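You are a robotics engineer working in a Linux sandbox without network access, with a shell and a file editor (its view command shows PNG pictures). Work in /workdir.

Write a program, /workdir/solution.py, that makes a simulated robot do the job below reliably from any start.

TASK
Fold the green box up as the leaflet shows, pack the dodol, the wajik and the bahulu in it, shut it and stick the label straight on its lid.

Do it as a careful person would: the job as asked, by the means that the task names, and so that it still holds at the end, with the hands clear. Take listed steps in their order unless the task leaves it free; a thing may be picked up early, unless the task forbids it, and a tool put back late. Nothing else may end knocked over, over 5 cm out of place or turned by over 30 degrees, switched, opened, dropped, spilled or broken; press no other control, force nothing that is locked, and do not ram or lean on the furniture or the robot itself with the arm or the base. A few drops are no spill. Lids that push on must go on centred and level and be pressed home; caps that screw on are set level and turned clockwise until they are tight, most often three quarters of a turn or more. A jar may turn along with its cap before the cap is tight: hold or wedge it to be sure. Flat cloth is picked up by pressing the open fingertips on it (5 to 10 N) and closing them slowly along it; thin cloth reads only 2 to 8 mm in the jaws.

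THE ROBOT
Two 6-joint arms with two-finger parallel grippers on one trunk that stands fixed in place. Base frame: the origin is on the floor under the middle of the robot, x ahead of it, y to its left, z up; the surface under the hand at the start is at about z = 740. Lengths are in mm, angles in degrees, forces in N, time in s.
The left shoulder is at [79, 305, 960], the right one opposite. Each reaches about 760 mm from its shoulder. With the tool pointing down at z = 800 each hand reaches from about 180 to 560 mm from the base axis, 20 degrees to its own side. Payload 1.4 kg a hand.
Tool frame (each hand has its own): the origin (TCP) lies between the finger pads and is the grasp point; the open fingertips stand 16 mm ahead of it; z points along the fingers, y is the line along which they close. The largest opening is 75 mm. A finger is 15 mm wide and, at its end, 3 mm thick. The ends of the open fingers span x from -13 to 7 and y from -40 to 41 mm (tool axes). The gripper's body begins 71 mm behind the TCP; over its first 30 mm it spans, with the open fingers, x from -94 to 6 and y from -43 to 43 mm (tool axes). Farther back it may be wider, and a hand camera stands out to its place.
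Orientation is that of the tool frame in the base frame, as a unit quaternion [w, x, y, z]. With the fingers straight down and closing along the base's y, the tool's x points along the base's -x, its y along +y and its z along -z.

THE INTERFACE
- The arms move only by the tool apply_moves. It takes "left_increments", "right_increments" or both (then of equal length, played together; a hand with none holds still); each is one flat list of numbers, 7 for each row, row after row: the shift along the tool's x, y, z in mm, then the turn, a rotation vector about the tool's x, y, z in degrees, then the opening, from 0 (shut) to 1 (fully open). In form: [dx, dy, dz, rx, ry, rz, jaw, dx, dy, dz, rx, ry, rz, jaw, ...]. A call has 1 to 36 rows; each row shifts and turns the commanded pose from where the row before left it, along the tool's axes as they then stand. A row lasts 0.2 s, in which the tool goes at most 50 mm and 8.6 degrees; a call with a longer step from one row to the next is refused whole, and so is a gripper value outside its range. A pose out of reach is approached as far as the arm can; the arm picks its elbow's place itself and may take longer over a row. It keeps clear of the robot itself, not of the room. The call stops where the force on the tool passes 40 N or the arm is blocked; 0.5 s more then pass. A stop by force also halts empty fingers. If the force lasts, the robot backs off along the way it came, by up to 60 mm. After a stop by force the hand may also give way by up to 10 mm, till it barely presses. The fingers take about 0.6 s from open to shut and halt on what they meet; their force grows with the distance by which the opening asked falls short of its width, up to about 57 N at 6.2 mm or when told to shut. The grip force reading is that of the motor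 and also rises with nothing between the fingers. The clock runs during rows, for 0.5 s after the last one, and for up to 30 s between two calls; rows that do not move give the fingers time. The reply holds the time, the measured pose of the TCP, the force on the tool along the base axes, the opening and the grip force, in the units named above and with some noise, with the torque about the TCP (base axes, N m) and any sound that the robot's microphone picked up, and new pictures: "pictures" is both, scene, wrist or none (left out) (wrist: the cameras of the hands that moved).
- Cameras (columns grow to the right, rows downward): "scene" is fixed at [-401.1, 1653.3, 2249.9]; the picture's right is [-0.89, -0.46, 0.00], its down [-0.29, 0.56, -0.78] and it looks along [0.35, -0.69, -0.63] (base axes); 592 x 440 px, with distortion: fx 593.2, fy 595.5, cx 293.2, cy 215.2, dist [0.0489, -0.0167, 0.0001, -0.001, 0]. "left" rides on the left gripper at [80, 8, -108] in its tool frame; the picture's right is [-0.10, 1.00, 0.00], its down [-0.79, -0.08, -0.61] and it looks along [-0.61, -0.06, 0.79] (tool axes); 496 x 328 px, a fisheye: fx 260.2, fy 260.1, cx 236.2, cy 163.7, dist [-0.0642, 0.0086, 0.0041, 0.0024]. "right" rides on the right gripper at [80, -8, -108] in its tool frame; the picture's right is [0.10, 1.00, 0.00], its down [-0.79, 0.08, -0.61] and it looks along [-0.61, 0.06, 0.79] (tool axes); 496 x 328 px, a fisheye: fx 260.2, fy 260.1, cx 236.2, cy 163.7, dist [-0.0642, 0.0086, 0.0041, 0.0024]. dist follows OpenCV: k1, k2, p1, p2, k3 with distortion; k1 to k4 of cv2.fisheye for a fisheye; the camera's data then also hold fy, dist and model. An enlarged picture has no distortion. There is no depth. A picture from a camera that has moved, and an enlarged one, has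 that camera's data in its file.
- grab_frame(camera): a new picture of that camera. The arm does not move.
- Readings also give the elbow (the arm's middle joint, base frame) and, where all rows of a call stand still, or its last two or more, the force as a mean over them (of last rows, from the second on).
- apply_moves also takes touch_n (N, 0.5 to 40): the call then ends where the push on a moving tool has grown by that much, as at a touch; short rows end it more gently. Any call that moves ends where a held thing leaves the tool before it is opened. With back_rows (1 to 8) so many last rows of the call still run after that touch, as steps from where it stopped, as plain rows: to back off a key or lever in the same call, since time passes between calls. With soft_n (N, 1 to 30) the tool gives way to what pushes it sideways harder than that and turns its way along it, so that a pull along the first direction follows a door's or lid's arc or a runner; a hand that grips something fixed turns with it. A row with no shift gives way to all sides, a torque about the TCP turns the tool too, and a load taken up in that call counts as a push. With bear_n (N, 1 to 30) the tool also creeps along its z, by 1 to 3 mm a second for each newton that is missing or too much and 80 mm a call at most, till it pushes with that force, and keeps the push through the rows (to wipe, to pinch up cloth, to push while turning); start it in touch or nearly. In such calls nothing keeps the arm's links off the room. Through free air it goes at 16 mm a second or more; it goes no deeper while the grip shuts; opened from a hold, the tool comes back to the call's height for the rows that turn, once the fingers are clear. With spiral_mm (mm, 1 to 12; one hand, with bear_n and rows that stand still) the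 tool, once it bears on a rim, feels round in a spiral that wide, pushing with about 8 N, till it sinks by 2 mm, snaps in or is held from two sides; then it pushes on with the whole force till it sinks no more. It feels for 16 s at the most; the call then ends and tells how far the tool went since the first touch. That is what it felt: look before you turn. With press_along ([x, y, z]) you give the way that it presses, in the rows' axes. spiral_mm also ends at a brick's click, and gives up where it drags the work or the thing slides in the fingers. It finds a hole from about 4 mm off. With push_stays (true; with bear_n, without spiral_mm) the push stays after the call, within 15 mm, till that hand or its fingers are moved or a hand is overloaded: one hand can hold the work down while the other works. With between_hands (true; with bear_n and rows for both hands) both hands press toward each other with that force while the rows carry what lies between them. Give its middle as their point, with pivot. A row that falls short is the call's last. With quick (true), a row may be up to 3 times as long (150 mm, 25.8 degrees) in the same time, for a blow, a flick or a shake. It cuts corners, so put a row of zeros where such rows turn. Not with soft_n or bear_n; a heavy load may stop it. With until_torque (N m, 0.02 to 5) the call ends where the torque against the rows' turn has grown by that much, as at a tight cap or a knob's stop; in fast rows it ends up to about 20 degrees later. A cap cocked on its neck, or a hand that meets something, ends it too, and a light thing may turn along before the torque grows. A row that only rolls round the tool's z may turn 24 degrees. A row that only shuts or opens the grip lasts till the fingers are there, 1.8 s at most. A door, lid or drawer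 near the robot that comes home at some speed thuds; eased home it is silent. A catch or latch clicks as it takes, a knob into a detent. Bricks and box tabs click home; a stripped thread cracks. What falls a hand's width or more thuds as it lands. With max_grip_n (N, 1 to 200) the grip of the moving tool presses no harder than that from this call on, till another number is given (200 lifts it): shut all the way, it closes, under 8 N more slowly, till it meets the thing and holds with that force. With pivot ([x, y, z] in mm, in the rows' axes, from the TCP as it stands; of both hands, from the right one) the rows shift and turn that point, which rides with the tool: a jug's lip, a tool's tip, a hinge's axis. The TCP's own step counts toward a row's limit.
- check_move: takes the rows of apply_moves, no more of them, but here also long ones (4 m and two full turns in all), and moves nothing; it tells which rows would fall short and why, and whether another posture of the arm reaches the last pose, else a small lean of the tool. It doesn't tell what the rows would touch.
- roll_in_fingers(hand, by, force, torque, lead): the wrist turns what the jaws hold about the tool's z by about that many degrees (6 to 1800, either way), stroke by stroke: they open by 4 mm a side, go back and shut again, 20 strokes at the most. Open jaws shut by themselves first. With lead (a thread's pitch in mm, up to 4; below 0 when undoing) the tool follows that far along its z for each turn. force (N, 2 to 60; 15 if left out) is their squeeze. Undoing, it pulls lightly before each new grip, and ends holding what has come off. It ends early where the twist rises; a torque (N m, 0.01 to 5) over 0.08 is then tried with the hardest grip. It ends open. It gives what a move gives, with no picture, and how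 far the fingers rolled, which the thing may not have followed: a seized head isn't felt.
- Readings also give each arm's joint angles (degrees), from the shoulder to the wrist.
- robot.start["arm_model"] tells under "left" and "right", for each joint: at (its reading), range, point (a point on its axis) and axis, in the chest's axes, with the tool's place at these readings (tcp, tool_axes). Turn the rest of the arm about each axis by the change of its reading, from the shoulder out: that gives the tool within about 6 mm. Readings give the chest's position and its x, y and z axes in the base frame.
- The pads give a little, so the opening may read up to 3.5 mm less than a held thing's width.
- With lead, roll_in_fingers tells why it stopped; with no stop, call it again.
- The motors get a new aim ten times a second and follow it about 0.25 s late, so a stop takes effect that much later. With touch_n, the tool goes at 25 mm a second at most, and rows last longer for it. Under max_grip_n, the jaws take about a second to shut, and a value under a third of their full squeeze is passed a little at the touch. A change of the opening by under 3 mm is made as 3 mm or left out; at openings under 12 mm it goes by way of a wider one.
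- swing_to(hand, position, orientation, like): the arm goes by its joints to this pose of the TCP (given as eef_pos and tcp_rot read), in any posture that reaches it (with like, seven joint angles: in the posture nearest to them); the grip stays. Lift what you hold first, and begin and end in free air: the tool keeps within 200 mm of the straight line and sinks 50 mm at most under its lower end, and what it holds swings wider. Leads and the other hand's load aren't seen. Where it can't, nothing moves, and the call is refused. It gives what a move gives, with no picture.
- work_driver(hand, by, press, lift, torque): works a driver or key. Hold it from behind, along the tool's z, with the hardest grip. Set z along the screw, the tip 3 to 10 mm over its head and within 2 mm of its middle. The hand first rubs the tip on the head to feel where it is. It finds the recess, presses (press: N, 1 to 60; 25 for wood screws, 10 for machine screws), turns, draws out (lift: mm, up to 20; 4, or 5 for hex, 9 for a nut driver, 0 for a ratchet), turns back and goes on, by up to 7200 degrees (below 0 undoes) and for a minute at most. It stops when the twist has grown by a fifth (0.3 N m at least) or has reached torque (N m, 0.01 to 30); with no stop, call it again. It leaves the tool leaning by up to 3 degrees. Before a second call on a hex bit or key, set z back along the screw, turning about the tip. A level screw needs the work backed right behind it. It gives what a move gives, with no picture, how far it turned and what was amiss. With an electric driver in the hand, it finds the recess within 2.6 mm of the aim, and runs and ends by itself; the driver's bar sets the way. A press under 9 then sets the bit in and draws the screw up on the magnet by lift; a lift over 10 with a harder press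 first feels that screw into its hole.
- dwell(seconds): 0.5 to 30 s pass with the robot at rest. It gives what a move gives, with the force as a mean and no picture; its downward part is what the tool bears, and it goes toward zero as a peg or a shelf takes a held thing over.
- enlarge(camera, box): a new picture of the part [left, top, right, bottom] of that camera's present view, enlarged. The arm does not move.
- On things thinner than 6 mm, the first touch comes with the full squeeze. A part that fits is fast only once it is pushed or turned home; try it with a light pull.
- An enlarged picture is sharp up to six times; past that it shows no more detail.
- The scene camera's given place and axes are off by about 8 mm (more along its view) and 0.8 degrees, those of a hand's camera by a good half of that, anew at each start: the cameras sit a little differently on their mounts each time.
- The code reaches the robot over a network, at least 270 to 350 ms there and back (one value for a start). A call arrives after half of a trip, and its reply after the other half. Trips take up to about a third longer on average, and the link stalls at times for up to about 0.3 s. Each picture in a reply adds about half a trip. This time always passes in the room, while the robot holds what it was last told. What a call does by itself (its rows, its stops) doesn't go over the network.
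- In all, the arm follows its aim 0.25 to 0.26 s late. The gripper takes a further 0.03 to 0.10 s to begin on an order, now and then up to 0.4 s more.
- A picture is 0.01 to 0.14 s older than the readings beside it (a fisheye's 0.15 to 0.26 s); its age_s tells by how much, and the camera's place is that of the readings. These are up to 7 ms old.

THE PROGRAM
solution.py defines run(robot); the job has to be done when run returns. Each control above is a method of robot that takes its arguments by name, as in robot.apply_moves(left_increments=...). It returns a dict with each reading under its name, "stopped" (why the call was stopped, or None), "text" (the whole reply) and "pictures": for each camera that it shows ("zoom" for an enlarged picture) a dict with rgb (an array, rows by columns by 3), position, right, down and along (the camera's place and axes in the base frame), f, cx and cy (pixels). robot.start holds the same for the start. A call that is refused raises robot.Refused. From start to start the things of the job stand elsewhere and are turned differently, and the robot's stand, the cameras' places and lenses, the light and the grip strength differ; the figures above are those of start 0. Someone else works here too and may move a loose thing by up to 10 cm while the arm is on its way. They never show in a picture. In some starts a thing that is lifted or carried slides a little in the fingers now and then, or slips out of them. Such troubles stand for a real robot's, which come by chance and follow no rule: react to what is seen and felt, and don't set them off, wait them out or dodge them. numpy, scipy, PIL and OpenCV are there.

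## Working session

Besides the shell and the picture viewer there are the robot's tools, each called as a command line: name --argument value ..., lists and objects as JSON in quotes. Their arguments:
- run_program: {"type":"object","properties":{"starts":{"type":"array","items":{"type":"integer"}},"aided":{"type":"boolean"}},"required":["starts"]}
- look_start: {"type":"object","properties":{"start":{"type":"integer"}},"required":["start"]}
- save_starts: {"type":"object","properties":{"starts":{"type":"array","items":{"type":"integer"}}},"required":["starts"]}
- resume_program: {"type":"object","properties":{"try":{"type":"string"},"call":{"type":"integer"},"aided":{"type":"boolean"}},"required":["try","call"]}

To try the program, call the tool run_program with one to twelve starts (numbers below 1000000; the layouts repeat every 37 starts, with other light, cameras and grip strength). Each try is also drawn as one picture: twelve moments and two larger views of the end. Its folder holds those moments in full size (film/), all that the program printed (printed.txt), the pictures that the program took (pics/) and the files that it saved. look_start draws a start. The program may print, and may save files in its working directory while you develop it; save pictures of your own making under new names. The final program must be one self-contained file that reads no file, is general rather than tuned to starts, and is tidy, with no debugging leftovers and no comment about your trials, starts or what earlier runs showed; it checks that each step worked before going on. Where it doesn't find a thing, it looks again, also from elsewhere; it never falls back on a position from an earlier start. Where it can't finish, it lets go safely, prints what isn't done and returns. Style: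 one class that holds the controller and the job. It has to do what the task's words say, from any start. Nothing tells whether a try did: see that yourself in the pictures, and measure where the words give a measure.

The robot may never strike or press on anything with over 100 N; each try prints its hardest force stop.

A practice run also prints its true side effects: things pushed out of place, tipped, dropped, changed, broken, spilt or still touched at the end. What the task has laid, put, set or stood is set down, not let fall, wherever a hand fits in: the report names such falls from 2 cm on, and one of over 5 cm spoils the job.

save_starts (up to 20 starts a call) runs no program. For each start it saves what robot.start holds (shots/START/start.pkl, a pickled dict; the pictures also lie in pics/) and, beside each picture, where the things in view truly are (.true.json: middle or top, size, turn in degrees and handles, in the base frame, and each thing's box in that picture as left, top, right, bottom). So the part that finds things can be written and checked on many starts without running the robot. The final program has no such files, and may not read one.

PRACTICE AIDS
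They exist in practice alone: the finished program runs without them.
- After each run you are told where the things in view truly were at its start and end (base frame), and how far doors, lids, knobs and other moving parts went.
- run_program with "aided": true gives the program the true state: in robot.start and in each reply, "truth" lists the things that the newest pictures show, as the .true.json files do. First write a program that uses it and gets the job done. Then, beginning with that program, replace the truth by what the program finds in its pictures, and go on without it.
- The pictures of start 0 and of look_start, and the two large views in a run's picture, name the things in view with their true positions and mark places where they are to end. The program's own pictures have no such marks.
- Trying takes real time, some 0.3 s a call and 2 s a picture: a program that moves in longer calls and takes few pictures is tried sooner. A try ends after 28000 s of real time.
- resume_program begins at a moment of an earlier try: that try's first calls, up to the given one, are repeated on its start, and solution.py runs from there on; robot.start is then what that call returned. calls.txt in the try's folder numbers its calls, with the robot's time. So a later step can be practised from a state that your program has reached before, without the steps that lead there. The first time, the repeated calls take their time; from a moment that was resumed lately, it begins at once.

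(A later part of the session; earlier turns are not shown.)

```bash
cd /workdir && cat src/30_plan.py; cat src/60_work.py
```

```text
    # ---------------------------------------------------------------- choosing how to do a step

    def step(self, title, run, costs, touch=(), held=False, **phases):
        """A step in the box frame. Its waypoints hold one pose for each of its variants."""
        last = dict(force=np.zeros(3), at=np.zeros(3), angles={})
        for way in sum(phases.values(), []):
            way.update({k: v for k, v in last.items() if way.get(k) is None})
            last = {k: way[k] for k in ("goal", "jaw", "force", "at", "angles")}
        ways = sum(phases.values(), [])
        ways = ways[:1] + [b for a, b in zip(ways, ways[1:]) if b["goal"] is not a["goal"] or b["jaw"] != a["jaw"]]
        s = SimpleNamespace(title=title, run=run, phases=phases, touch=touch, held=held, holders=None, variety=2 + 4 * held,
                            after={}, disturbs=(), mishaps=(), needs=(), spots=None, hold=HOLD, held_from=0, lag=None,
                            goals=np.stack([way["goal"] for way in ways], 1),
                            slabs=[self.slabs(way["angles"]) for way in ways],
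                            jaws=np.tile([float(way["jaw"]) for way in ways], (len(costs), 1)),
                            forces=np.array([way["force"] for way in ways], float),
                            at=np.stack([np.broadcast_to(way["at"], (len(costs), 3)) for way in ways], 1))
        s.gaps = {h: np.min([self.gap(self.hand_balls(h, s.goals[:, k], s.jaws[:, k]), slabs, touch)
                             for k, slabs in enumerate(s.slabs)], 0) + self.slack for h in HANDS}
        s.costs = {h: costs - np.minimum(s.gaps[h], 8) for h in HANDS}
        return s

    def holders(self, step):
        """The ways in which fingertips, shut or spread, can press the box to the table while a step is done."""
        if step.holders is None:
            spots = step.spots or [(x, y, 2 * HALF_CARD) for x in (-152, -120, -80, -45, -15, 15, 45, 80, 120, 152) for y in (-36, -16, 0, 16, 36)]
            grips = [(0, tilt, jaw) for tilt in (0, 14, -14, 27, -27) for jaw in (45, 70)] + [(0, 0, 0)]
            grips += [(tilt * sin(way), tilt * cos(way), 0) for tilt in (14, 27, 39) for way in range(0, 360, 45)]
            spot, roll, grip = choices(range(len(spots)), range(0, 360, 30), range(len(grips)))
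            places, tilts, jaws = np.array(spots)[spot], np.array(grips)[grip] * (1, 1, 0), np.array(grips)[grip, 2]
            at = np.c_[-6.3 * np.sign(tilts[:, 1].round()), 2.7 * np.sign(tilts[:, 0].round()), 0 * jaws]
            goals, on_top = placed(spin(Z, roll) @ spin(Y, 180) @ spin(tilts, -1.0), places, at), places[:, 2] > WALL
            span = abs(goals[:, :2, 1]) * jaws[:, None] / 2
            left, right = (86 if any(h + " outer" in slabs for slabs in step.slabs) else 155 for h in HANDS)
            good = ((places[:, :2] - span > (-left, -47)) & (places[:, :2] + span < (right, 47))).all(1)
            gaps = np.where(jaws == 0 if step.spots else good, 99.0, 0)
            slabs = {(name, slab[0].round().tobytes()): slab for s in step.slabs[::2] for name, slab in s.items()}
            for key in list(slabs)[::-1]:
                k = np.flatnonzero(gaps > 2)
                balls = self.hand_balls("left", shift(Z * 12 * on_top[k, None]) @ goals[k], jaws[k])
                gaps[k] = np.minimum(gaps[k], self.gap(balls, {key: slabs[key]}) + self.slack / 2)
            good = gaps > 2
            costs = norm(tilts) / 5 * (1 + 2 * on_top) + 4 * on_top + abs(places[:, 1]) / 14 - np.minimum(gaps, 8)
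            step.holders = SimpleNamespace(
                variety=8, touch=(), lag=None, goals=np.stack([shift(0, 0, 40) @ goals, goals], 1)[good],
                slabs=[step.slabs[0], slabs], jaws=np.c_[jaws, jaws][good], forces=np.array([0 * Z, -step.hold * Z]),
                at=np.stack([at, at], 1)[good], gaps=dict.fromkeys(HANDS, gaps[good]), costs=dict.fromkeys(HANDS, costs[good]))
        return step.holders

    def variants(self, step, h, place, margin, count, bias=None):
        """Some of the variants of a step that a hand can do with the box at a place, the best first."""
        index = np.flatnonzero(step.gaps[h] > 0)
        for keys in ([0], [len(step.forces) // 2, -1], slice(None)):
            if not len(index):
                return []
            q, spare = self.motor_angles(h, place @ step.goals[index][:, keys])
            good = (spare.min(1) > 2 + margin / 2) & (abs(np.diff(q, axis=1)).max((1, 2), initial=0) < 200)
            index, q, spare = index[good], q[good], spare[good].min(1)
        costs = step.costs[h][index] - np.minimum(spare, 10)
        ranks = costs + self.random.uniform(0, step.variety, len(costs))
        if bias is not None:
            ranks += bias[index]
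        order, found = np.argsort(ranks), []
        for part in np.split(order, range(count, len(order), count))[:4]:
            if len(found) >= count / 2 or not len(part):
                break
            push = self.torques(self.arms[h], q[part], step.forces @ place[:3, :3].T, step.at[index[part]])
            body = self.body(h, q[part], step.jaws[index[part]], push)
            room = self.room(body, step.touch).min(1)
            if step.lag:
                room = np.minimum(room, step.lag - self.lag(self.arms[h], q[part], push).max(1))
            arm = carry(inv(place), body[:, :, 1, len(self.hand):])
            for k, slabs in enumerate(step.slabs):
                for frame, low, high in slabs.values():
                    room = np.minimum(room, box_distance(carry(inv(frame), arm[:, k]), low, high).min(1) - 42)
            found += [SimpleNamespace(step=step, hand=h, index=index[v], body=body[i], holder=None,
                                      cost=costs[v] - min(room[i], 15)) for i, v in enumerate(part) if room[i] > margin]
        return sorted(found, key=lambda job: job.cost)

    def arrange(self, step, place, margin=0):
        """The best way to do a step with the box at a place, or None. One of the steps that it needs must be possible too."""
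        jobs, margin = [], margin + self.margins.get(step.title, 0)
        for h in HANDS:
            found = self.variants(step, h, place, margin, 12)[:12]
            if found and step.held:
                spots = self.holders(step).goals[:, 1]
                twists = np.array([abs(np.cross(step.goals[job.index, :, :3, 3] - spots[:, None, :3, 3], drag(step.forces))[..., 2]).max(1)
                                   for job in found])
                twists = np.maximum(twists - 3 * step.holders.jaws[:, 0] + 3 * abs(spots[:, 1, 3]) * (spots[:, 2, 3] < 20), 0)
                twists = twists / 25 + 199 * (twists > TWIST)
                middle = np.mean([job.body[:, 1, len(self.fingers):len(self.hand)] for job in found], (0, 1, 2))
                away = np.minimum(norm(carry(place @ spots, (-30, 0, -130)) - middle), 260)
                holders = [holder for bias in (twists.min(0) - away / 8, -away / 4)
                           for holder in self.variants(step.holders, OTHER[h], place, margin, 24, bias)[:24]]
                if not holders:
                    continue
                bodies = np.array([holder.body[1] for holder in holders])[:, None]
                for job, twist in zip(found, twists):
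                    gaps = self.apart(job.body[step.held_from::3], bodies).min(1)
                    costs = (np.array([holder.cost + twist[holder.index] for holder in holders])
                             - np.minimum(gaps, 15) + 199 * (gaps < margin))
                    job.holder, job.cost = holders[costs.argmin()], job.cost + costs.min()
                found = [job for job in found if job.cost < 110 and self.apart(job.body[step.held_from:, None], job.holder.body[:2]).min() > margin]
            jobs += found
        if jobs and step.needs and not any(self.arrange(later, place, margin + 3) for later in step.needs):
            return None
        whim = 5 * self.failures.get(step.title, 0)
        return min(jobs, key=lambda job: job.cost + self.random.uniform(0, whim), default=None)

    def prospects(self, step, places):
        """For many places of the box, the reach that the arms have to spare for a step at best."""
        best = np.full(len(places), -99.0)
        for h in HANDS:
            index = self.random.permutation(np.flatnonzero(step.gaps[h] > 0))[:30]
            k, v = choices(range(len(places)), index)
            spare, count = np.full(len(k), 99.0), len(step.forces)
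            for key in (count * 2 // 3, 0, count // 2, count - 1):
                if len(k):
                    goals = places[k] @ step.goals[v, key]
                    trunk = box_distance(carry(goals, self.hand[-8:, :3]), *PLATE).min(-1) - 45
                    spare = np.min([spare, self.motor_angles(h, goals)[1], trunk], 0)
                    k, v, spare = k[spare > 4], v[spare > 4], spare[spare > 4]
            np.maximum.at(best, k, spare)
        return np.minimum(best, np.max([self.prospects(later, places) for later in step.needs], 0)) if step.needs else best

    # ---------------------------------------------------------------- doing a step

    def approach(self, job):
        job.place, job.slip, job.holding = self.box, np.eye(4), False
        self.reach(job.hand, self.box @ job.step.goals[job.index, 0], job.step.jaws[job.index, 0], job.body)
        self.rehearse(job)

    def rehearse(self, job, **others):
        """Makes sure, before anything is touched, that the robot will let the hands go through with a step."""
        fault = self.objection({job.hand: self.ways(job, sum(job.step.phases.values(), [])), **others})
        if fault:
            self.margins[job.step.title] = self.margins.get(job.step.title, 0) + 6
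            raise Snag("the step would fall short: " + fault)

    def begin(self, job):
        """Brings a hand to its step, with a last look at the box from where it is done."""
        h, planned, angles = job.hand, self.box, dict(self.angles)
        self.approach(job)
        view = self.shoot(h)
        fit = self.look(h, view=view)
        job.place = self.eye(view) @ inv(fit.eye) if fit else self.box
        if (norm(carry(job.place, self.edges.points) - carry(planned, self.edges.points)).max() > 25
                or any(abs(self.angles[name] - angles[name]) > 10 for name in job.step.after)):
            raise Snag("the box is not as it was")
        self.touched = True

    def hold(self, job):
        """Presses the box to the table with the other hand, which may pinch a panel for that."""
        holder = job.holder
        holder.above, goal = self.box @ holder.step.goals[holder.index, :2]
        self.travel(holder.hand, holder.above, holder.step.jaws[holder.index, 0])
        press = to(goal, force=-job.step.hold * Z, at=holder.step.at[holder.index, 1], rows=2)
        if not job.step.held_from:
            self.rehearse(job, **{holder.hand: press})
        ways = [goal, to(rows=2), to(jaw=0, rows=4)] if holder.step.touch else [shift(0, 0, 7) @ goal, dict(press, force=-3 * Z)]
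        self.move({holder.hand: ways + [press]}, 15, max_grip_n=200)
        job.holding = True

    @staticmethod
    def ways(job, phase):
        """The waypoints, in the base frame, of a phase of a job, or of some others in the box frame."""
        return [dict(way, goal=job.place @ way["goal"][job.index] @ job.slip, force=job.place[:3, :3] @ way["force"],
                     at=np.broadcast_to(way["at"], (len(way["goal"]), 3))[job.index])
                for way in (job.step.phases[phase] if isinstance(phase, str) else phase)]

    def play(self, job, phase, **options):
        """Does one phase of a step, or some waypoints. The holder pushes back, and a pinching hand keeps the box from turning about it."""
        ways = self.ways(job, phase)
        plans = {job.hand: ways}
        if job.holding:
            spot = self.arms[job.holder.hand].goal[:3, 3]
            for way in ways if "pinch" in job.step.phases else ():
                way["twist"] = 0.75 * np.cross(spot - way["goal"][:3, 3], way["force"])[2]
            plans[job.holder.hand] = [to(force=-job.step.hold * Z - drag(row[1][:3]) / 2)
                                      for row in self.expand(job.hand, ways, 14)]
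        self.move(plans, 14, **options)

    def bend(self, job):
        """Plays the phases that bend creases, holding where told, and lets go."""
        for phase, seconds in job.step.holds.items():
            self.play(job, phase)
            if seconds:
                self.settle(job.hand, within=2.5)
                self.wait(seconds)
        self.play(job, "leave")
        self.end(job)

    def end(self, job):
        if job.holding:
            holder = job.holder
            self.move({holder.hand: [to(force=0 * Z, rows=2), to(jaw=holder.step.jaws[holder.index, 0], rows=2), holder.above]}, 20)

    def recover(self, snag):
        """Lets go after a step that went wrong and draws both hands back."""
        print("trying again:", snag)
        for h in sorted(HANDS, key=lambda h: -self.arms[h].goal[2, 3]):
            a, other = self.arms[h], self.stance(OTHER[h])
            with suppress(Snag):
                if not a.load:
                    self.move({h: to(force=0 * Z, jaw=max(self.width(h), 30), rows=3)}, max_grip_n=200)
                    self.resync(h)
            if a.load or (self.gap(self.stance(h)[1], self.box_slabs()) > 25 and a.goal[2, 3] > TABLE + 50):
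                continue
            aside = unit((a.goal - self.arms[OTHER[h]].goal)[:3, 3] * (1, 1, 0))
            ways = np.array([a.goal @ shift(0, 0, -50), shift(0, 0, 45) @ a.goal @ shift(0, 0, -30), shift(0, 0, 60) @ a.goal,
                             shift(aside * 25 + Z * 55) @ a.goal])
            q, spare = self.motor_angles(h, ways)
            body = self.body(h, q, a.jaw)
            spare = np.min([spare, self.apart(body, other), self.room(body), 0 * spare], 0)
            with suppress(Snag):
                self.move({h: ways[spare.argmax()]}, 12)
        self.touched = True

    # ---------------------------------------------------------------- moving the box

    def box_room(self, places):
        """What the box has to spare from each thing about it and from the table's edge, at these places.

        Where it is hemmed in, it may go closer, and may push the sweets aside.
        """
        poses = np.array(list(self.folded().values()))[self.edges.panel]
        points = (poses[:, :3, :3] @ self.edges.points[..., None])[..., 0] + poses[:, :3, 3]
        points = points[np.unique((points / 24).round(), axis=0, return_index=True)[1]]
        points = points[norm(np.maximum(abs(points[:, :2] - (0, 40)) - (70, 60), 0)) > 0].astype(np.float32)
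        gaps = [box_distance(carry((inv(frame) @ places).astype(np.float32), points), *np.float32([low, high])).min(-1) - 12
                + (2 * self.slack if name in SWEETS else min(self.slack / 2, 6))
                for name, (frame, low, high) in {**self.obstacles, "plate": (np.eye(4), *PLATE)}.items()]
        floor = carry(places, np.c_[self.panels["floor"].outline, np.zeros(4)])
        weight = carry(places, points.mean(0))[..., 0]
        edge = self.table_edge - self.slack / 2
        return np.stack([*gaps, floor[..., 0].min(-1) - edge - 5, weight - edge - 80], -1)

    def slide_map(self):
        """A grid of places for the box, how far it has to slide to each, and each one's predecessor on the way."""
        middle = np.array([0, 50 * cos(min(self.angles["back"], 90)), 0])
        x, y, yaw = *carry(self.box, middle)[:2], heading(self.box)
        axes = (x + 20 * np.arange(-((x - 200) // 20), 1 + max(540 - x, 0) // 20),
                y + 20 * np.arange(-(max(y + 180, 0) // 20), 1 + max(180 - y, 0) // 20), yaw + 8.0 * np.arange(-16, 17))
        grid = np.stack(choices(*axes), -1)
        places, start = planar(*grid.T) @ shift(-middle), norm(grid - (x, y, yaw)).argmin()
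        room = np.vstack([self.box_room(part) for part in np.array_split(places, 12)])
        free = np.flatnonzero((room >= np.minimum(room[start] - 2, 0)).all(1))
        room = room[free].min(1)
        i, j = cKDTree(grid[free] / (20, 20, 8)).query_pairs(1.8, output_type="ndarray").T
        lengths = norm((grid[free[i]] - grid[free[j]]) * (1, 1, 2)) * (1 + np.clip(12 - room[i], 0, 30) / 12)
        far, before = dijkstra(coo_matrix((lengths, (i, j)), (len(free),) * 2), False, np.searchsorted(free, start), True)
        return places[free], far + 3 * np.clip(15 - room, 0, 30), before

    def slide_job(self, grips, way):
        """The best of some grips with which a hand can take the box along a way, or along most of it."""
        jobs = []
        for job in grips:
            h = job.hand
            q, spare = self.motor_angles(h, way @ job.step.goals[job.index, -2:, None])
            body = self.body(h, q[0], 40)
            jumps = abs(np.diff(q[0], axis=0, prepend=q[0, :1])).max(1)
            ends = np.cumprod((spare[0] > 3) & (jumps < 100) & (self.room(body) > 0)) * (spare[1] > 2)
            count = np.flatnonzero(ends).max(initial=0) + 1
            if count > 1:
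                jobs.append(SimpleNamespace(**{**vars(job), "body": np.concatenate([job.body, body[:count]]), "way": way[:count]}))
                if count == len(way):
                    break
        return max(jobs, key=lambda job: len(job.way), default=None)

    def shift_for(self, steps):
        """A job that slides the box to where some of these steps can be done, or toward such a place."""
        grips = sorted((job for step in self.handles() for h in HANDS for job in self.variants(step, h, self.box, 0, 30)),
                       key=lambda job: job.cost)
        if not grips:
            return None
        places, far, before = self.slide_map()
        some = np.flatnonzero(np.isfinite(far) & (before >= 0))
        some = some[np.argsort(self.random.exponential(1, len(some)) * (far[some] + 100) ** 2)[:260]]
        if not len(some):
            return None
        spare = np.array([self.prospects(step, places[some]) for step in steps])
        aims = np.array([next(iter(step.after), step.title) for step in steps])
        worth = sum(np.where(spare[aims == aim].max(0) > 4, 120 + 4 * np.minimum(spare[aims == aim].max(0), 20), 0) for aim in set(aims))
        jobs, tries = [], 0
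        for k in np.argsort(far[some] - worth):
            hopeful = [step for step, margin in zip(steps, spare[:, k]) if margin > 4]
            tries += len(hopeful)
            if any(self.arrange(step, places[some[k]], max(5 - self.slack / 4, 1)) for step in hopeful):
                path = [some[k]]
                while before[path[0]] >= 0:
                    path.insert(0, before[path[0]])
                job = self.slide_job(grips, places[path])
                if job and len(job.way) == len(path):
                    return job
                jobs += [(len(path) - 1.3 * len(job.way), job)] if job else []
            if len(jobs) > 5 or tries > 150:
                break
        return min(jobs, key=lambda pair: pair[0])[1] if jobs else None

    def slide(self, job):
        self.begin(job)
        self.pinch(job)
        grip = job.step.phases["pinch"][-1]["goal"][job.index] @ job.slip
        self.move({job.hand: [to(place @ grip, force=-1.5 * Z) for place in job.way[1:]] + [to(rows=2)]}, 16)
        job.place = job.way[-1]
        self.box_places.append(np.r_[job.place[:2, 3], heading(job.place)])
        self.adjust()
        self.play(job, "leave")

    # ---------------------------------------------------------------- the job

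    def get_bearings(self):
        """Learns the errors of both arms from the flat blank, and finds the table's edge and the things."""
        views = [self.prepare(h, self.robot.start["pictures"][h]) for h in HANDS]
        for view in views:
            self.fit_mount(view)
            self.look(view.hand, view)
        for h in HANDS:
            self.park(OTHER[h])
            views += self.calibrate(h, 9)
            colours = np.vstack([view.rgb[::6, ::6].reshape(-1, 3) for view in views if view.hand == h])
            self.arms[h].white = np.median(colours[colours.min(1) > np.percentile(colours.min(1), 60)], 0)
        self.table_edge = self.find_table_edge(views)
        self.note_leaflet()
        for view in views:
            self.notice(view)
            if view.hand == "right" and "label" not in self.things:
                self.note_label(view)
        self.seek_label()
        for name in SWEETS:
            if name not in self.things:
                self.seek(name)
        self.note_leaflet()

    def note_leaflet(self):
        """Keeps the arms from the back of the table, where the leaflet stands, except where things are known to lie."""
        back = max(self.table_edge + 460, carry(self.box, self.edges.points)[:, 0].max())
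        ys = [place[1, 3] for _, place in self.things.values() if place[0, 3] > back - 110]
        left, right = min([y - 85 for y in ys if y > 0] + [600]), max([y + 85 for y in ys if y < 0] + [-600])
        self.obstacles["leaflet"] = (planar(back, 0, 0) @ pose(spin(Y, 20)), np.array([0, right, 0]), np.array([200, left, 300]))

    def persist(self, lack, one_try, tries):
        """Repeats a stage until it finds that it is done."""
        for _ in range(tries):
            try:
                if one_try():
                    return
            except Snag as snag:
                self.recover(snag)
                self.inspect("left", {})
        raise Snag(lack)

    def work(self):
        try:
            self.get_bearings()
            self.persist("the box is not folded", self.fold_tray, 75)
            for name in SWEETS:
                self.persist(f"the {name} is not packed", lambda: self.pack(name), 12)
            self.persist("the lid is not shut", self.shut_lid, 20)
            self.persist("the label is not on the lid", self.stick_label, 8)
            self.persist("the lid has not stayed shut", self.shut_lid, 3)
            print("done")
        except Snag as snag:
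            print("not done:", snag)
        for h in HANDS:
            with suppress(Snag):
                self.arms[h].load = 0
                self.travel(h, shift(0, 0, 60) @ self.arms[h].goal, OPEN)
                self.park(h)
```

```bash
cd /workdir/sim && time (TAG=a timeout 500 python3 s1.py "dict(front=84,tuck=22,inner=22,top=2)" "(330,-20,-90)" fold_tray 3 2>&1 | tail -8); grep -v '  look' out/run_start9_a/out.txt | cut -c1-220 | tail -30; cat ../v/out50.txt
```

```text
a 43 {}
"/workdir/sim/out/run_start9_a/prog.py", line 1986, in lift_step
    bowed = [at(back, -5, LID_BOW * t) for t in (0.25, 0.5, 0.75, 1)] * (back < 13)
            ~~~~~~~~~~~~~~~~~~~~~~~~~~~~~~~~~~~~~~~~~~~~~~~~~~~~~~~~~~^~~~~~~~~~~~~
TypeError: can't multiply sequence by non-int of type 'numpy.bool'

a 43 {}
real	0m2.098s
user	0m1.905s
sys	0m0.138s
```

```bash
cd /workdir && pkill -f bgdry.sh; pkill -f dry.py; cat v/out50.txt | tail -3; sed -i 's/bowed = \[at(back, -5, LID_BOW \* t) for t in (0.25, 0.5, 0.75, 1)\] \* (back < 13)/bowed = [at(back, -5, LID_BOW * t) for t in (0.25, 0.5, 0.75, 1) if back < 13]/' src/40_fold.py && ./mk.sh x2 && rm -f v/out50.txt && (nohup ./bgdry.sh "0 5 7 9 13 15 17 21 24" v/out50.txt >/dev/null 2>&1 &) ; cd sim; time (TAG=a timeout 500 python3 s1.py "dict(front=84,tuck=22,inner=22,top=2)" "(330,-20,-90)" fold_tray 3 2>&1 | tail -8); grep -v '  look' out/run_start9_a/out.txt | cut -c1-220 | tail -30; cat ../v/out50.txt
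```

```text
a 43 {}
            ~~~~~~~~~~~~^^
  File "/workdir/sim/out/run_start9_a/prog.py", line 1859, in handles
    steps[-1].disturbs = ["back"] * (32 < self.angles["back"] < 86)
                         ~~~~~~~~~^~~~~~~~~~~~~~~~~~~~~~~~~~~~~~~~~
TypeError: can't multiply sequence by non-int of type 'numpy.bool'

a 43 {}
real	0m4.978s
user	0m4.766s
sys	0m0.126s
```

```bash
cd /workdir && pkill -f bgdry.sh; pkill -f dry.py; grep -n '\] \* (\|\] \* int\|) \* (.*[<>].*)$' src/*.py | cut -c1-200
```

```text
src/00_head.py:117:    return points[..., :2] * scale[..., None] * (camera["f"], camera.get("fy", camera["f"])) + (
src/10_arm.py:101:        return sum(dot(np.cross(centre[..., None, :] - points, -9.81 * mass * Z), axes) * (np.arange(6) <= link)
src/10_arm.py:246:            q, jaws = zip(*order, *order[-1:] * (count - len(order)))
src/15_room.py:18:        self.rim = np.flatnonzero(rim * 2 + [abs(ball[1]) > 20 for ball in palm] + [True] * (len(rest) + 9) + [False])
src/15_room.py:22:        opening = np.sign(self.hand[:, 1]) * (np.arange(len(self.hand)) < len(self.fingers))
src/15_room.py:23:        return carry(goal, self.hand[:, :3] * (1, SIDE[h], 1)
src/20_vision.py:127:        across = unit(project(view.camera, carry(local, points + np.cross(up[index], outward))) - pixels)[:, ::-1] * (1, -1)
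src/20_vision.py:235:            across = unit(pixels(x, 0.2) - here)[:, ::-1] * (SIDE[h], -SIDE[h])
src/20_vision.py:238:            off, strength = peak((line[:, 8:-4] - line[:, 4:-8]) * (line[:, :-12] < dark * 1.6)
src/20_vision.py:424:        goals, q = goals[good], q[good] * (2, 2, 1.5, 1, 1, 0.5)
src/20_vision.py:449:            scores = (cv2.remap(evidence, pixels[..., 0], pixels[..., 1], cv2.INTER_NEAREST) * (local[..., 2] > 0)).sum(1)
src/25_things.py:12:                cv2.convexHull(np.float32(eye[:2, 3] + ways[:, :2] / ways[:, 2:] * (TABLE + z - eye[2, 3]))) for z in (0, SWEET[2])))
src/25_things.py:76:            inner, outer = (shades(places, points + ways[:, ::-1] * (d, -d)) for d in (-min(size, 1) - 0.6, size + 0.8))
src/30_plan.py:31:            places, tilts, jaws = np.array(spots)[spot], np.array(grips)[grip] * (1, 1, 0), np.array(grips)[grip, 2]
src/30_plan.py:90:                twists = np.maximum(twists - 3 * step.holders.jaws[:, 0] + 3 * abs(spots[:, 1, 3]) * (spots[:, 2, 3] < 20), 0)
src/30_plan.py:210:            aside = unit((a.goal - self.arms[OTHER[h]].goal)[:3, 3] * (1, 1, 0))
src/30_plan.py:263:            ends = np.cumprod((spare[0] > 3) & (jumps < 100) & (self.room(body) > 0)) * (spare[1] > 2)
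src/40_fold.py:131:            moment = self.moment(name, angles[name]) * (a > rest)
src/40_fold.py:171:                steps[-1].disturbs = ["back"] * (32 < self.angles["back"] < 86)
src/40_fold.py:343:            tip = np.array([6.3, SIDE[side] * (jaw / 2 if finger == outer else -jaw / 2 - 2.7 * (a + bent < 170)), 0])
src/40_fold.py:436:            return [(0, self.roll_step, side, LONGEST_LAG + 8), (10, self.roll_step, side)] * int(self.flap_angle(side + " inner") < 170)
src/50_pack.py:68:        costs = tilts / 12 + out / 8 + max(norm(after) - 560, 260 - norm(after), 0) / 2 + abs(unit(after)[0]) * (8 if norm(after) < 625 else -12)
src/50_pack.py:106:        height = SWEET[2] * (abs(carry(inv(sweet), self.eye(view)[:3, 3])[1]) < SWEET[1] / 2)
src/50_pack.py:197:        slot = planar(x, 2, 0, 2 * HALF_CARD + SWEET[2] * (room < 26))[None]
src/50_pack.py:237:            force = frame[:3, 2] * (1, a < 100, 1) * share * self.moment(name, a if share == 1 else peak) / radius
src/50_pack.py:349:                step.needs = [lay] * (self.slack < 12)
```

```bash
cd /workdir && sed -i 's/steps\[-1\].disturbs = \["back"\] \* (32 < self.angles\["back"\] < 86)/steps[-1].disturbs = ["back"] if 32 < self.angles["back"] < 86 else []/' src/40_fold.py && ./mk.sh x2 && rm -f v/out50.txt && (nohup ./bgdry.sh "0 5 7 9 13 15 17 21 24" v/out50.txt >/dev/null 2>&1 &) ; cd sim; time (TAG=a timeout 550 python3 s1.py "dict(front=84,tuck=22,inner=22,top=2)" "(330,-20,-90)" fold_tray 4 2>&1 | tail -8); grep -v '  look' out/run_start9_a/out.txt | cut -c1-220 | tail -30; cat ../v/out50.txt
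```

```text
    self.advance(steps)
    ~~~~~~~~~~~~^^^^^^^
  File "/workdir/sim/out/run_start9_a/prog.py", line 2164, in advance
    raise Snag("no step can be done with the box where it is")
prog.Snag: no step can be done with the box where it is

a 63 {'back': (35, 35), 'lid': (5, 6), 'tuck': (-7, -9)}
a 76 {'back': (85, 80), 'lid': (9, 16), 'tuck': (-8, -8)}
=== slide by front by right t=95.7 cost -33 along [  0.   0. -10.] box [329.6 -18.4 -89.9] to [ 297.2   28.1 -121.9]
[47] pinch t=105.4 | r tip[ 44.7 -55.6  34.5] err[-0.4 -1.7 -0.5] F[ 6.2 -6.7  5.5] w2.8 g40 B323,-31,741,-89,0 fw=90.2 liw=20.7 lwt=1.7 riw=20.7 rwt=1.7 tf=20.8
[49] leave t=111.1 | r tip[ 44.3 -57.   90. ] err[-0.7 -2.9  0.8] F[ 1.3 -0.  -3.2] w34.0 g0 B288,16,741,-121,0 fw=83.8 liw=20.7 lwt=1.7 riw=20.7 rwt=1.7 tf=20.8
=== lift the lid by right t=111.3 cost -39 along [-6.4 -3.4 -6.9] box [ 293.9   28.5 -121.5] 
[57] pinch t=128.8 | r tip[-28.1 239.7  38.8] err[ 5.3 -0.3  0.1] F[ 7.8 -7.9  2.1] w2.8 g40 | l tip[-121.8   -0.3    4.8] err[0.  0.8 3.5] F[-2.1 -0.8 21.9] w0 g25 B288,17,742,-121,0 fw=83.8 liw=20.7 lwt=1.7 rbe=-0.9 ri
[58] bow t=131.2 | r tip[-27.4 221.1  93.5] err[ 0.7 -0.8  0.8] F[-4.6 10.9  1.6] w2.7 g40 | l tip[-121.8   -0.2    4.8] err[0.1 0.9 3.5] F[-2. -3. 21.] w0 g25 B288,16,741,-121,0 fw=83.8 liw=20.7 llw=-0.6 lwt=1.7 l=30.2 
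[60] over t=139.6 | r tip[-27.7 -37.7 189.1] err[0.3 0.6 1.8] F[1.6 1.7 3.4] w2.6 g40 | l tip[-121.1    2.2    4.6] err[0.7 3.2 3.3] F[-2.1 -1.3 19.5] w0 g25 B287,15,742,-122,0 bw=99.9 fw=83.8 liw=20.7 lwt=1.7 l=31.2 riw
[61] leave t=144.5 | r tip[-28.6 125.9 253.4] err[-0.4 -0.2  1.5] F[-0.7 -1.6 -3.3] w34.0 g0 | l tip[-120.6    2.2    4.7] err[1.2 3.3 3.4] F[-2.6  0.5 19.1] w0 g25 B290,13,741,-120,0 bw=27.4 fw=83.8 lbe=-0.8 liw=20.7 ll
=== push back by right t=146.6 cost -34 along [-6.2  0.  -7.9] box [ 295.9   25.6 -120.8] 
   SIM t=160.2 call 70: right palm touches tuck 0.3
   SIM t=161.6 call 70: right palm touches lid 0.7
[70] over t=164.0 | r tip[-21.8  27.8  30.6] err[10.8  8.7 -3.6] F[ 2.3  6.7 12. ] w0 g24 | l tip[-156.    17.3    4.2] err[-1.6  1.3  2.4] F[-0.6  0.1 22.5] w0 g25 B287,14,741,-121,0 bw=135.1 fw=83.8 lbe=-4.0 liw=20.7 l
[74] leave t=190.7 | r tip[-31.7 365.4  92.3] err[0.  0.5 0.4] F[ 11.6 -16.   -2.6] w0 g23 | l tip[-156.3   17.8    4.1] err[-1.9  1.8  2.4] F[-1.3  1.3 23. ] w0 g25 B288,18,742,-121,0 bw=79.8 fw=83.8 lbe=-1.3 liw=20.7 l
real	1m7.803s
user	1m6.097s
sys	0m1.100s
```

```bash
cd /workdir && grep -v '  look' sim/out/run_start9_a/out.txt | sed -E 's/\| [lr] tip[^|]*g[0-9]+//g' | cut -c1-250 | sed -n '4,20p'; for r in runs/042_start8 runs/042_start14 runs/042_start19 runs/042_start22 runs/040_start17; do grep -A5 '=== lift the lid' $r/out.txt | grep -v '  look' | grep -o '^\[[0-9]*\] [a-z]*\| bw=[-0-9.]*\| l=[-0-9.]*\| tf=[-0-9.]*' | tr '\n' ' '; echo; done; cat v/out50.txt
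```

```text
=== lift the lid by right t=111.3 cost -39 along [-6.4 -3.4 -6.9] box [ 293.9   28.5 -121.5] 
[57] pinch t=128.8   B288,17,742,-121,0 fw=83.8 liw=20.7 lwt=1.7 rbe=-0.9 riw=20.7 rlw=-0.7 row=-0.8 rwt=1.7 tf=63.1
[58] bow t=131.2   B288,16,741,-121,0 fw=83.8 liw=20.7 llw=-0.6 lwt=1.7 l=30.2 riw=20.7 rlw=-0.6 rwt=1.7 tf=39.5
[60] over t=139.6   B287,15,742,-122,0 bw=99.9 fw=83.8 liw=20.7 lwt=1.7 l=31.2 riw=20.7 row=-1.4 rwt=1.7 tf=-26.8
[61] leave t=144.5   B290,13,741,-120,0 bw=27.4 fw=83.8 lbe=-0.8 liw=20.7 llw=-0.8 lwt=1.7 rbe=-0.8 riw=20.7 rlw=-0.8 rwt=1.7 tf=-9.6
=== push back by right t=146.6 cost -34 along [-6.2  0.  -7.9] box [ 295.9   25.6 -120.8] 
   SIM t=160.2 call 70: right palm touches tuck 0.3
   SIM t=161.6 call 70: right palm touches lid 0.7
[70] over t=164.0   B287,14,741,-121,0 bw=135.1 fw=83.8 lbe=-4.0 liw=20.7 llw=0.6 lwt=2.1 l=13.5 rbe=-4.0 riw=20.7 rlw=0.6 rwt=1.7 tf=-10.2
[74] leave t=190.7   B288,18,742,-121,0 bw=79.8 fw=83.8 lbe=-1.3 liw=20.7 lwt=2.1 l=15.6 rbe=-1.3 riw=20.7 rwt=1.7 tf=-8.0
[129] pinch  l=0.8  tf=55.9 [130] over  l=6.5  tf=-14.9 [131] leave  bw=51.2  l=0.9  tf=3.6 
[152] pinch  l=0.6  tf=61.4 [153] over  bw=114.6  l=6.1  tf=-14.5 [154] leave  l=0.9  tf=6.0 
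[126] pinch  tf=51.1 [127] over  l=6.3  tf=-9.6 [128] leave  bw=49.8  l=0.9  tf=7.4 
[194] pinch  l=2.3  tf=59.8 [195] over  l=5.6  tf=-12.9 [196] leave  bw=51.7  l=0.9  tf=7.2 
[146] pinch  l=1.0  tf=61.8 
```

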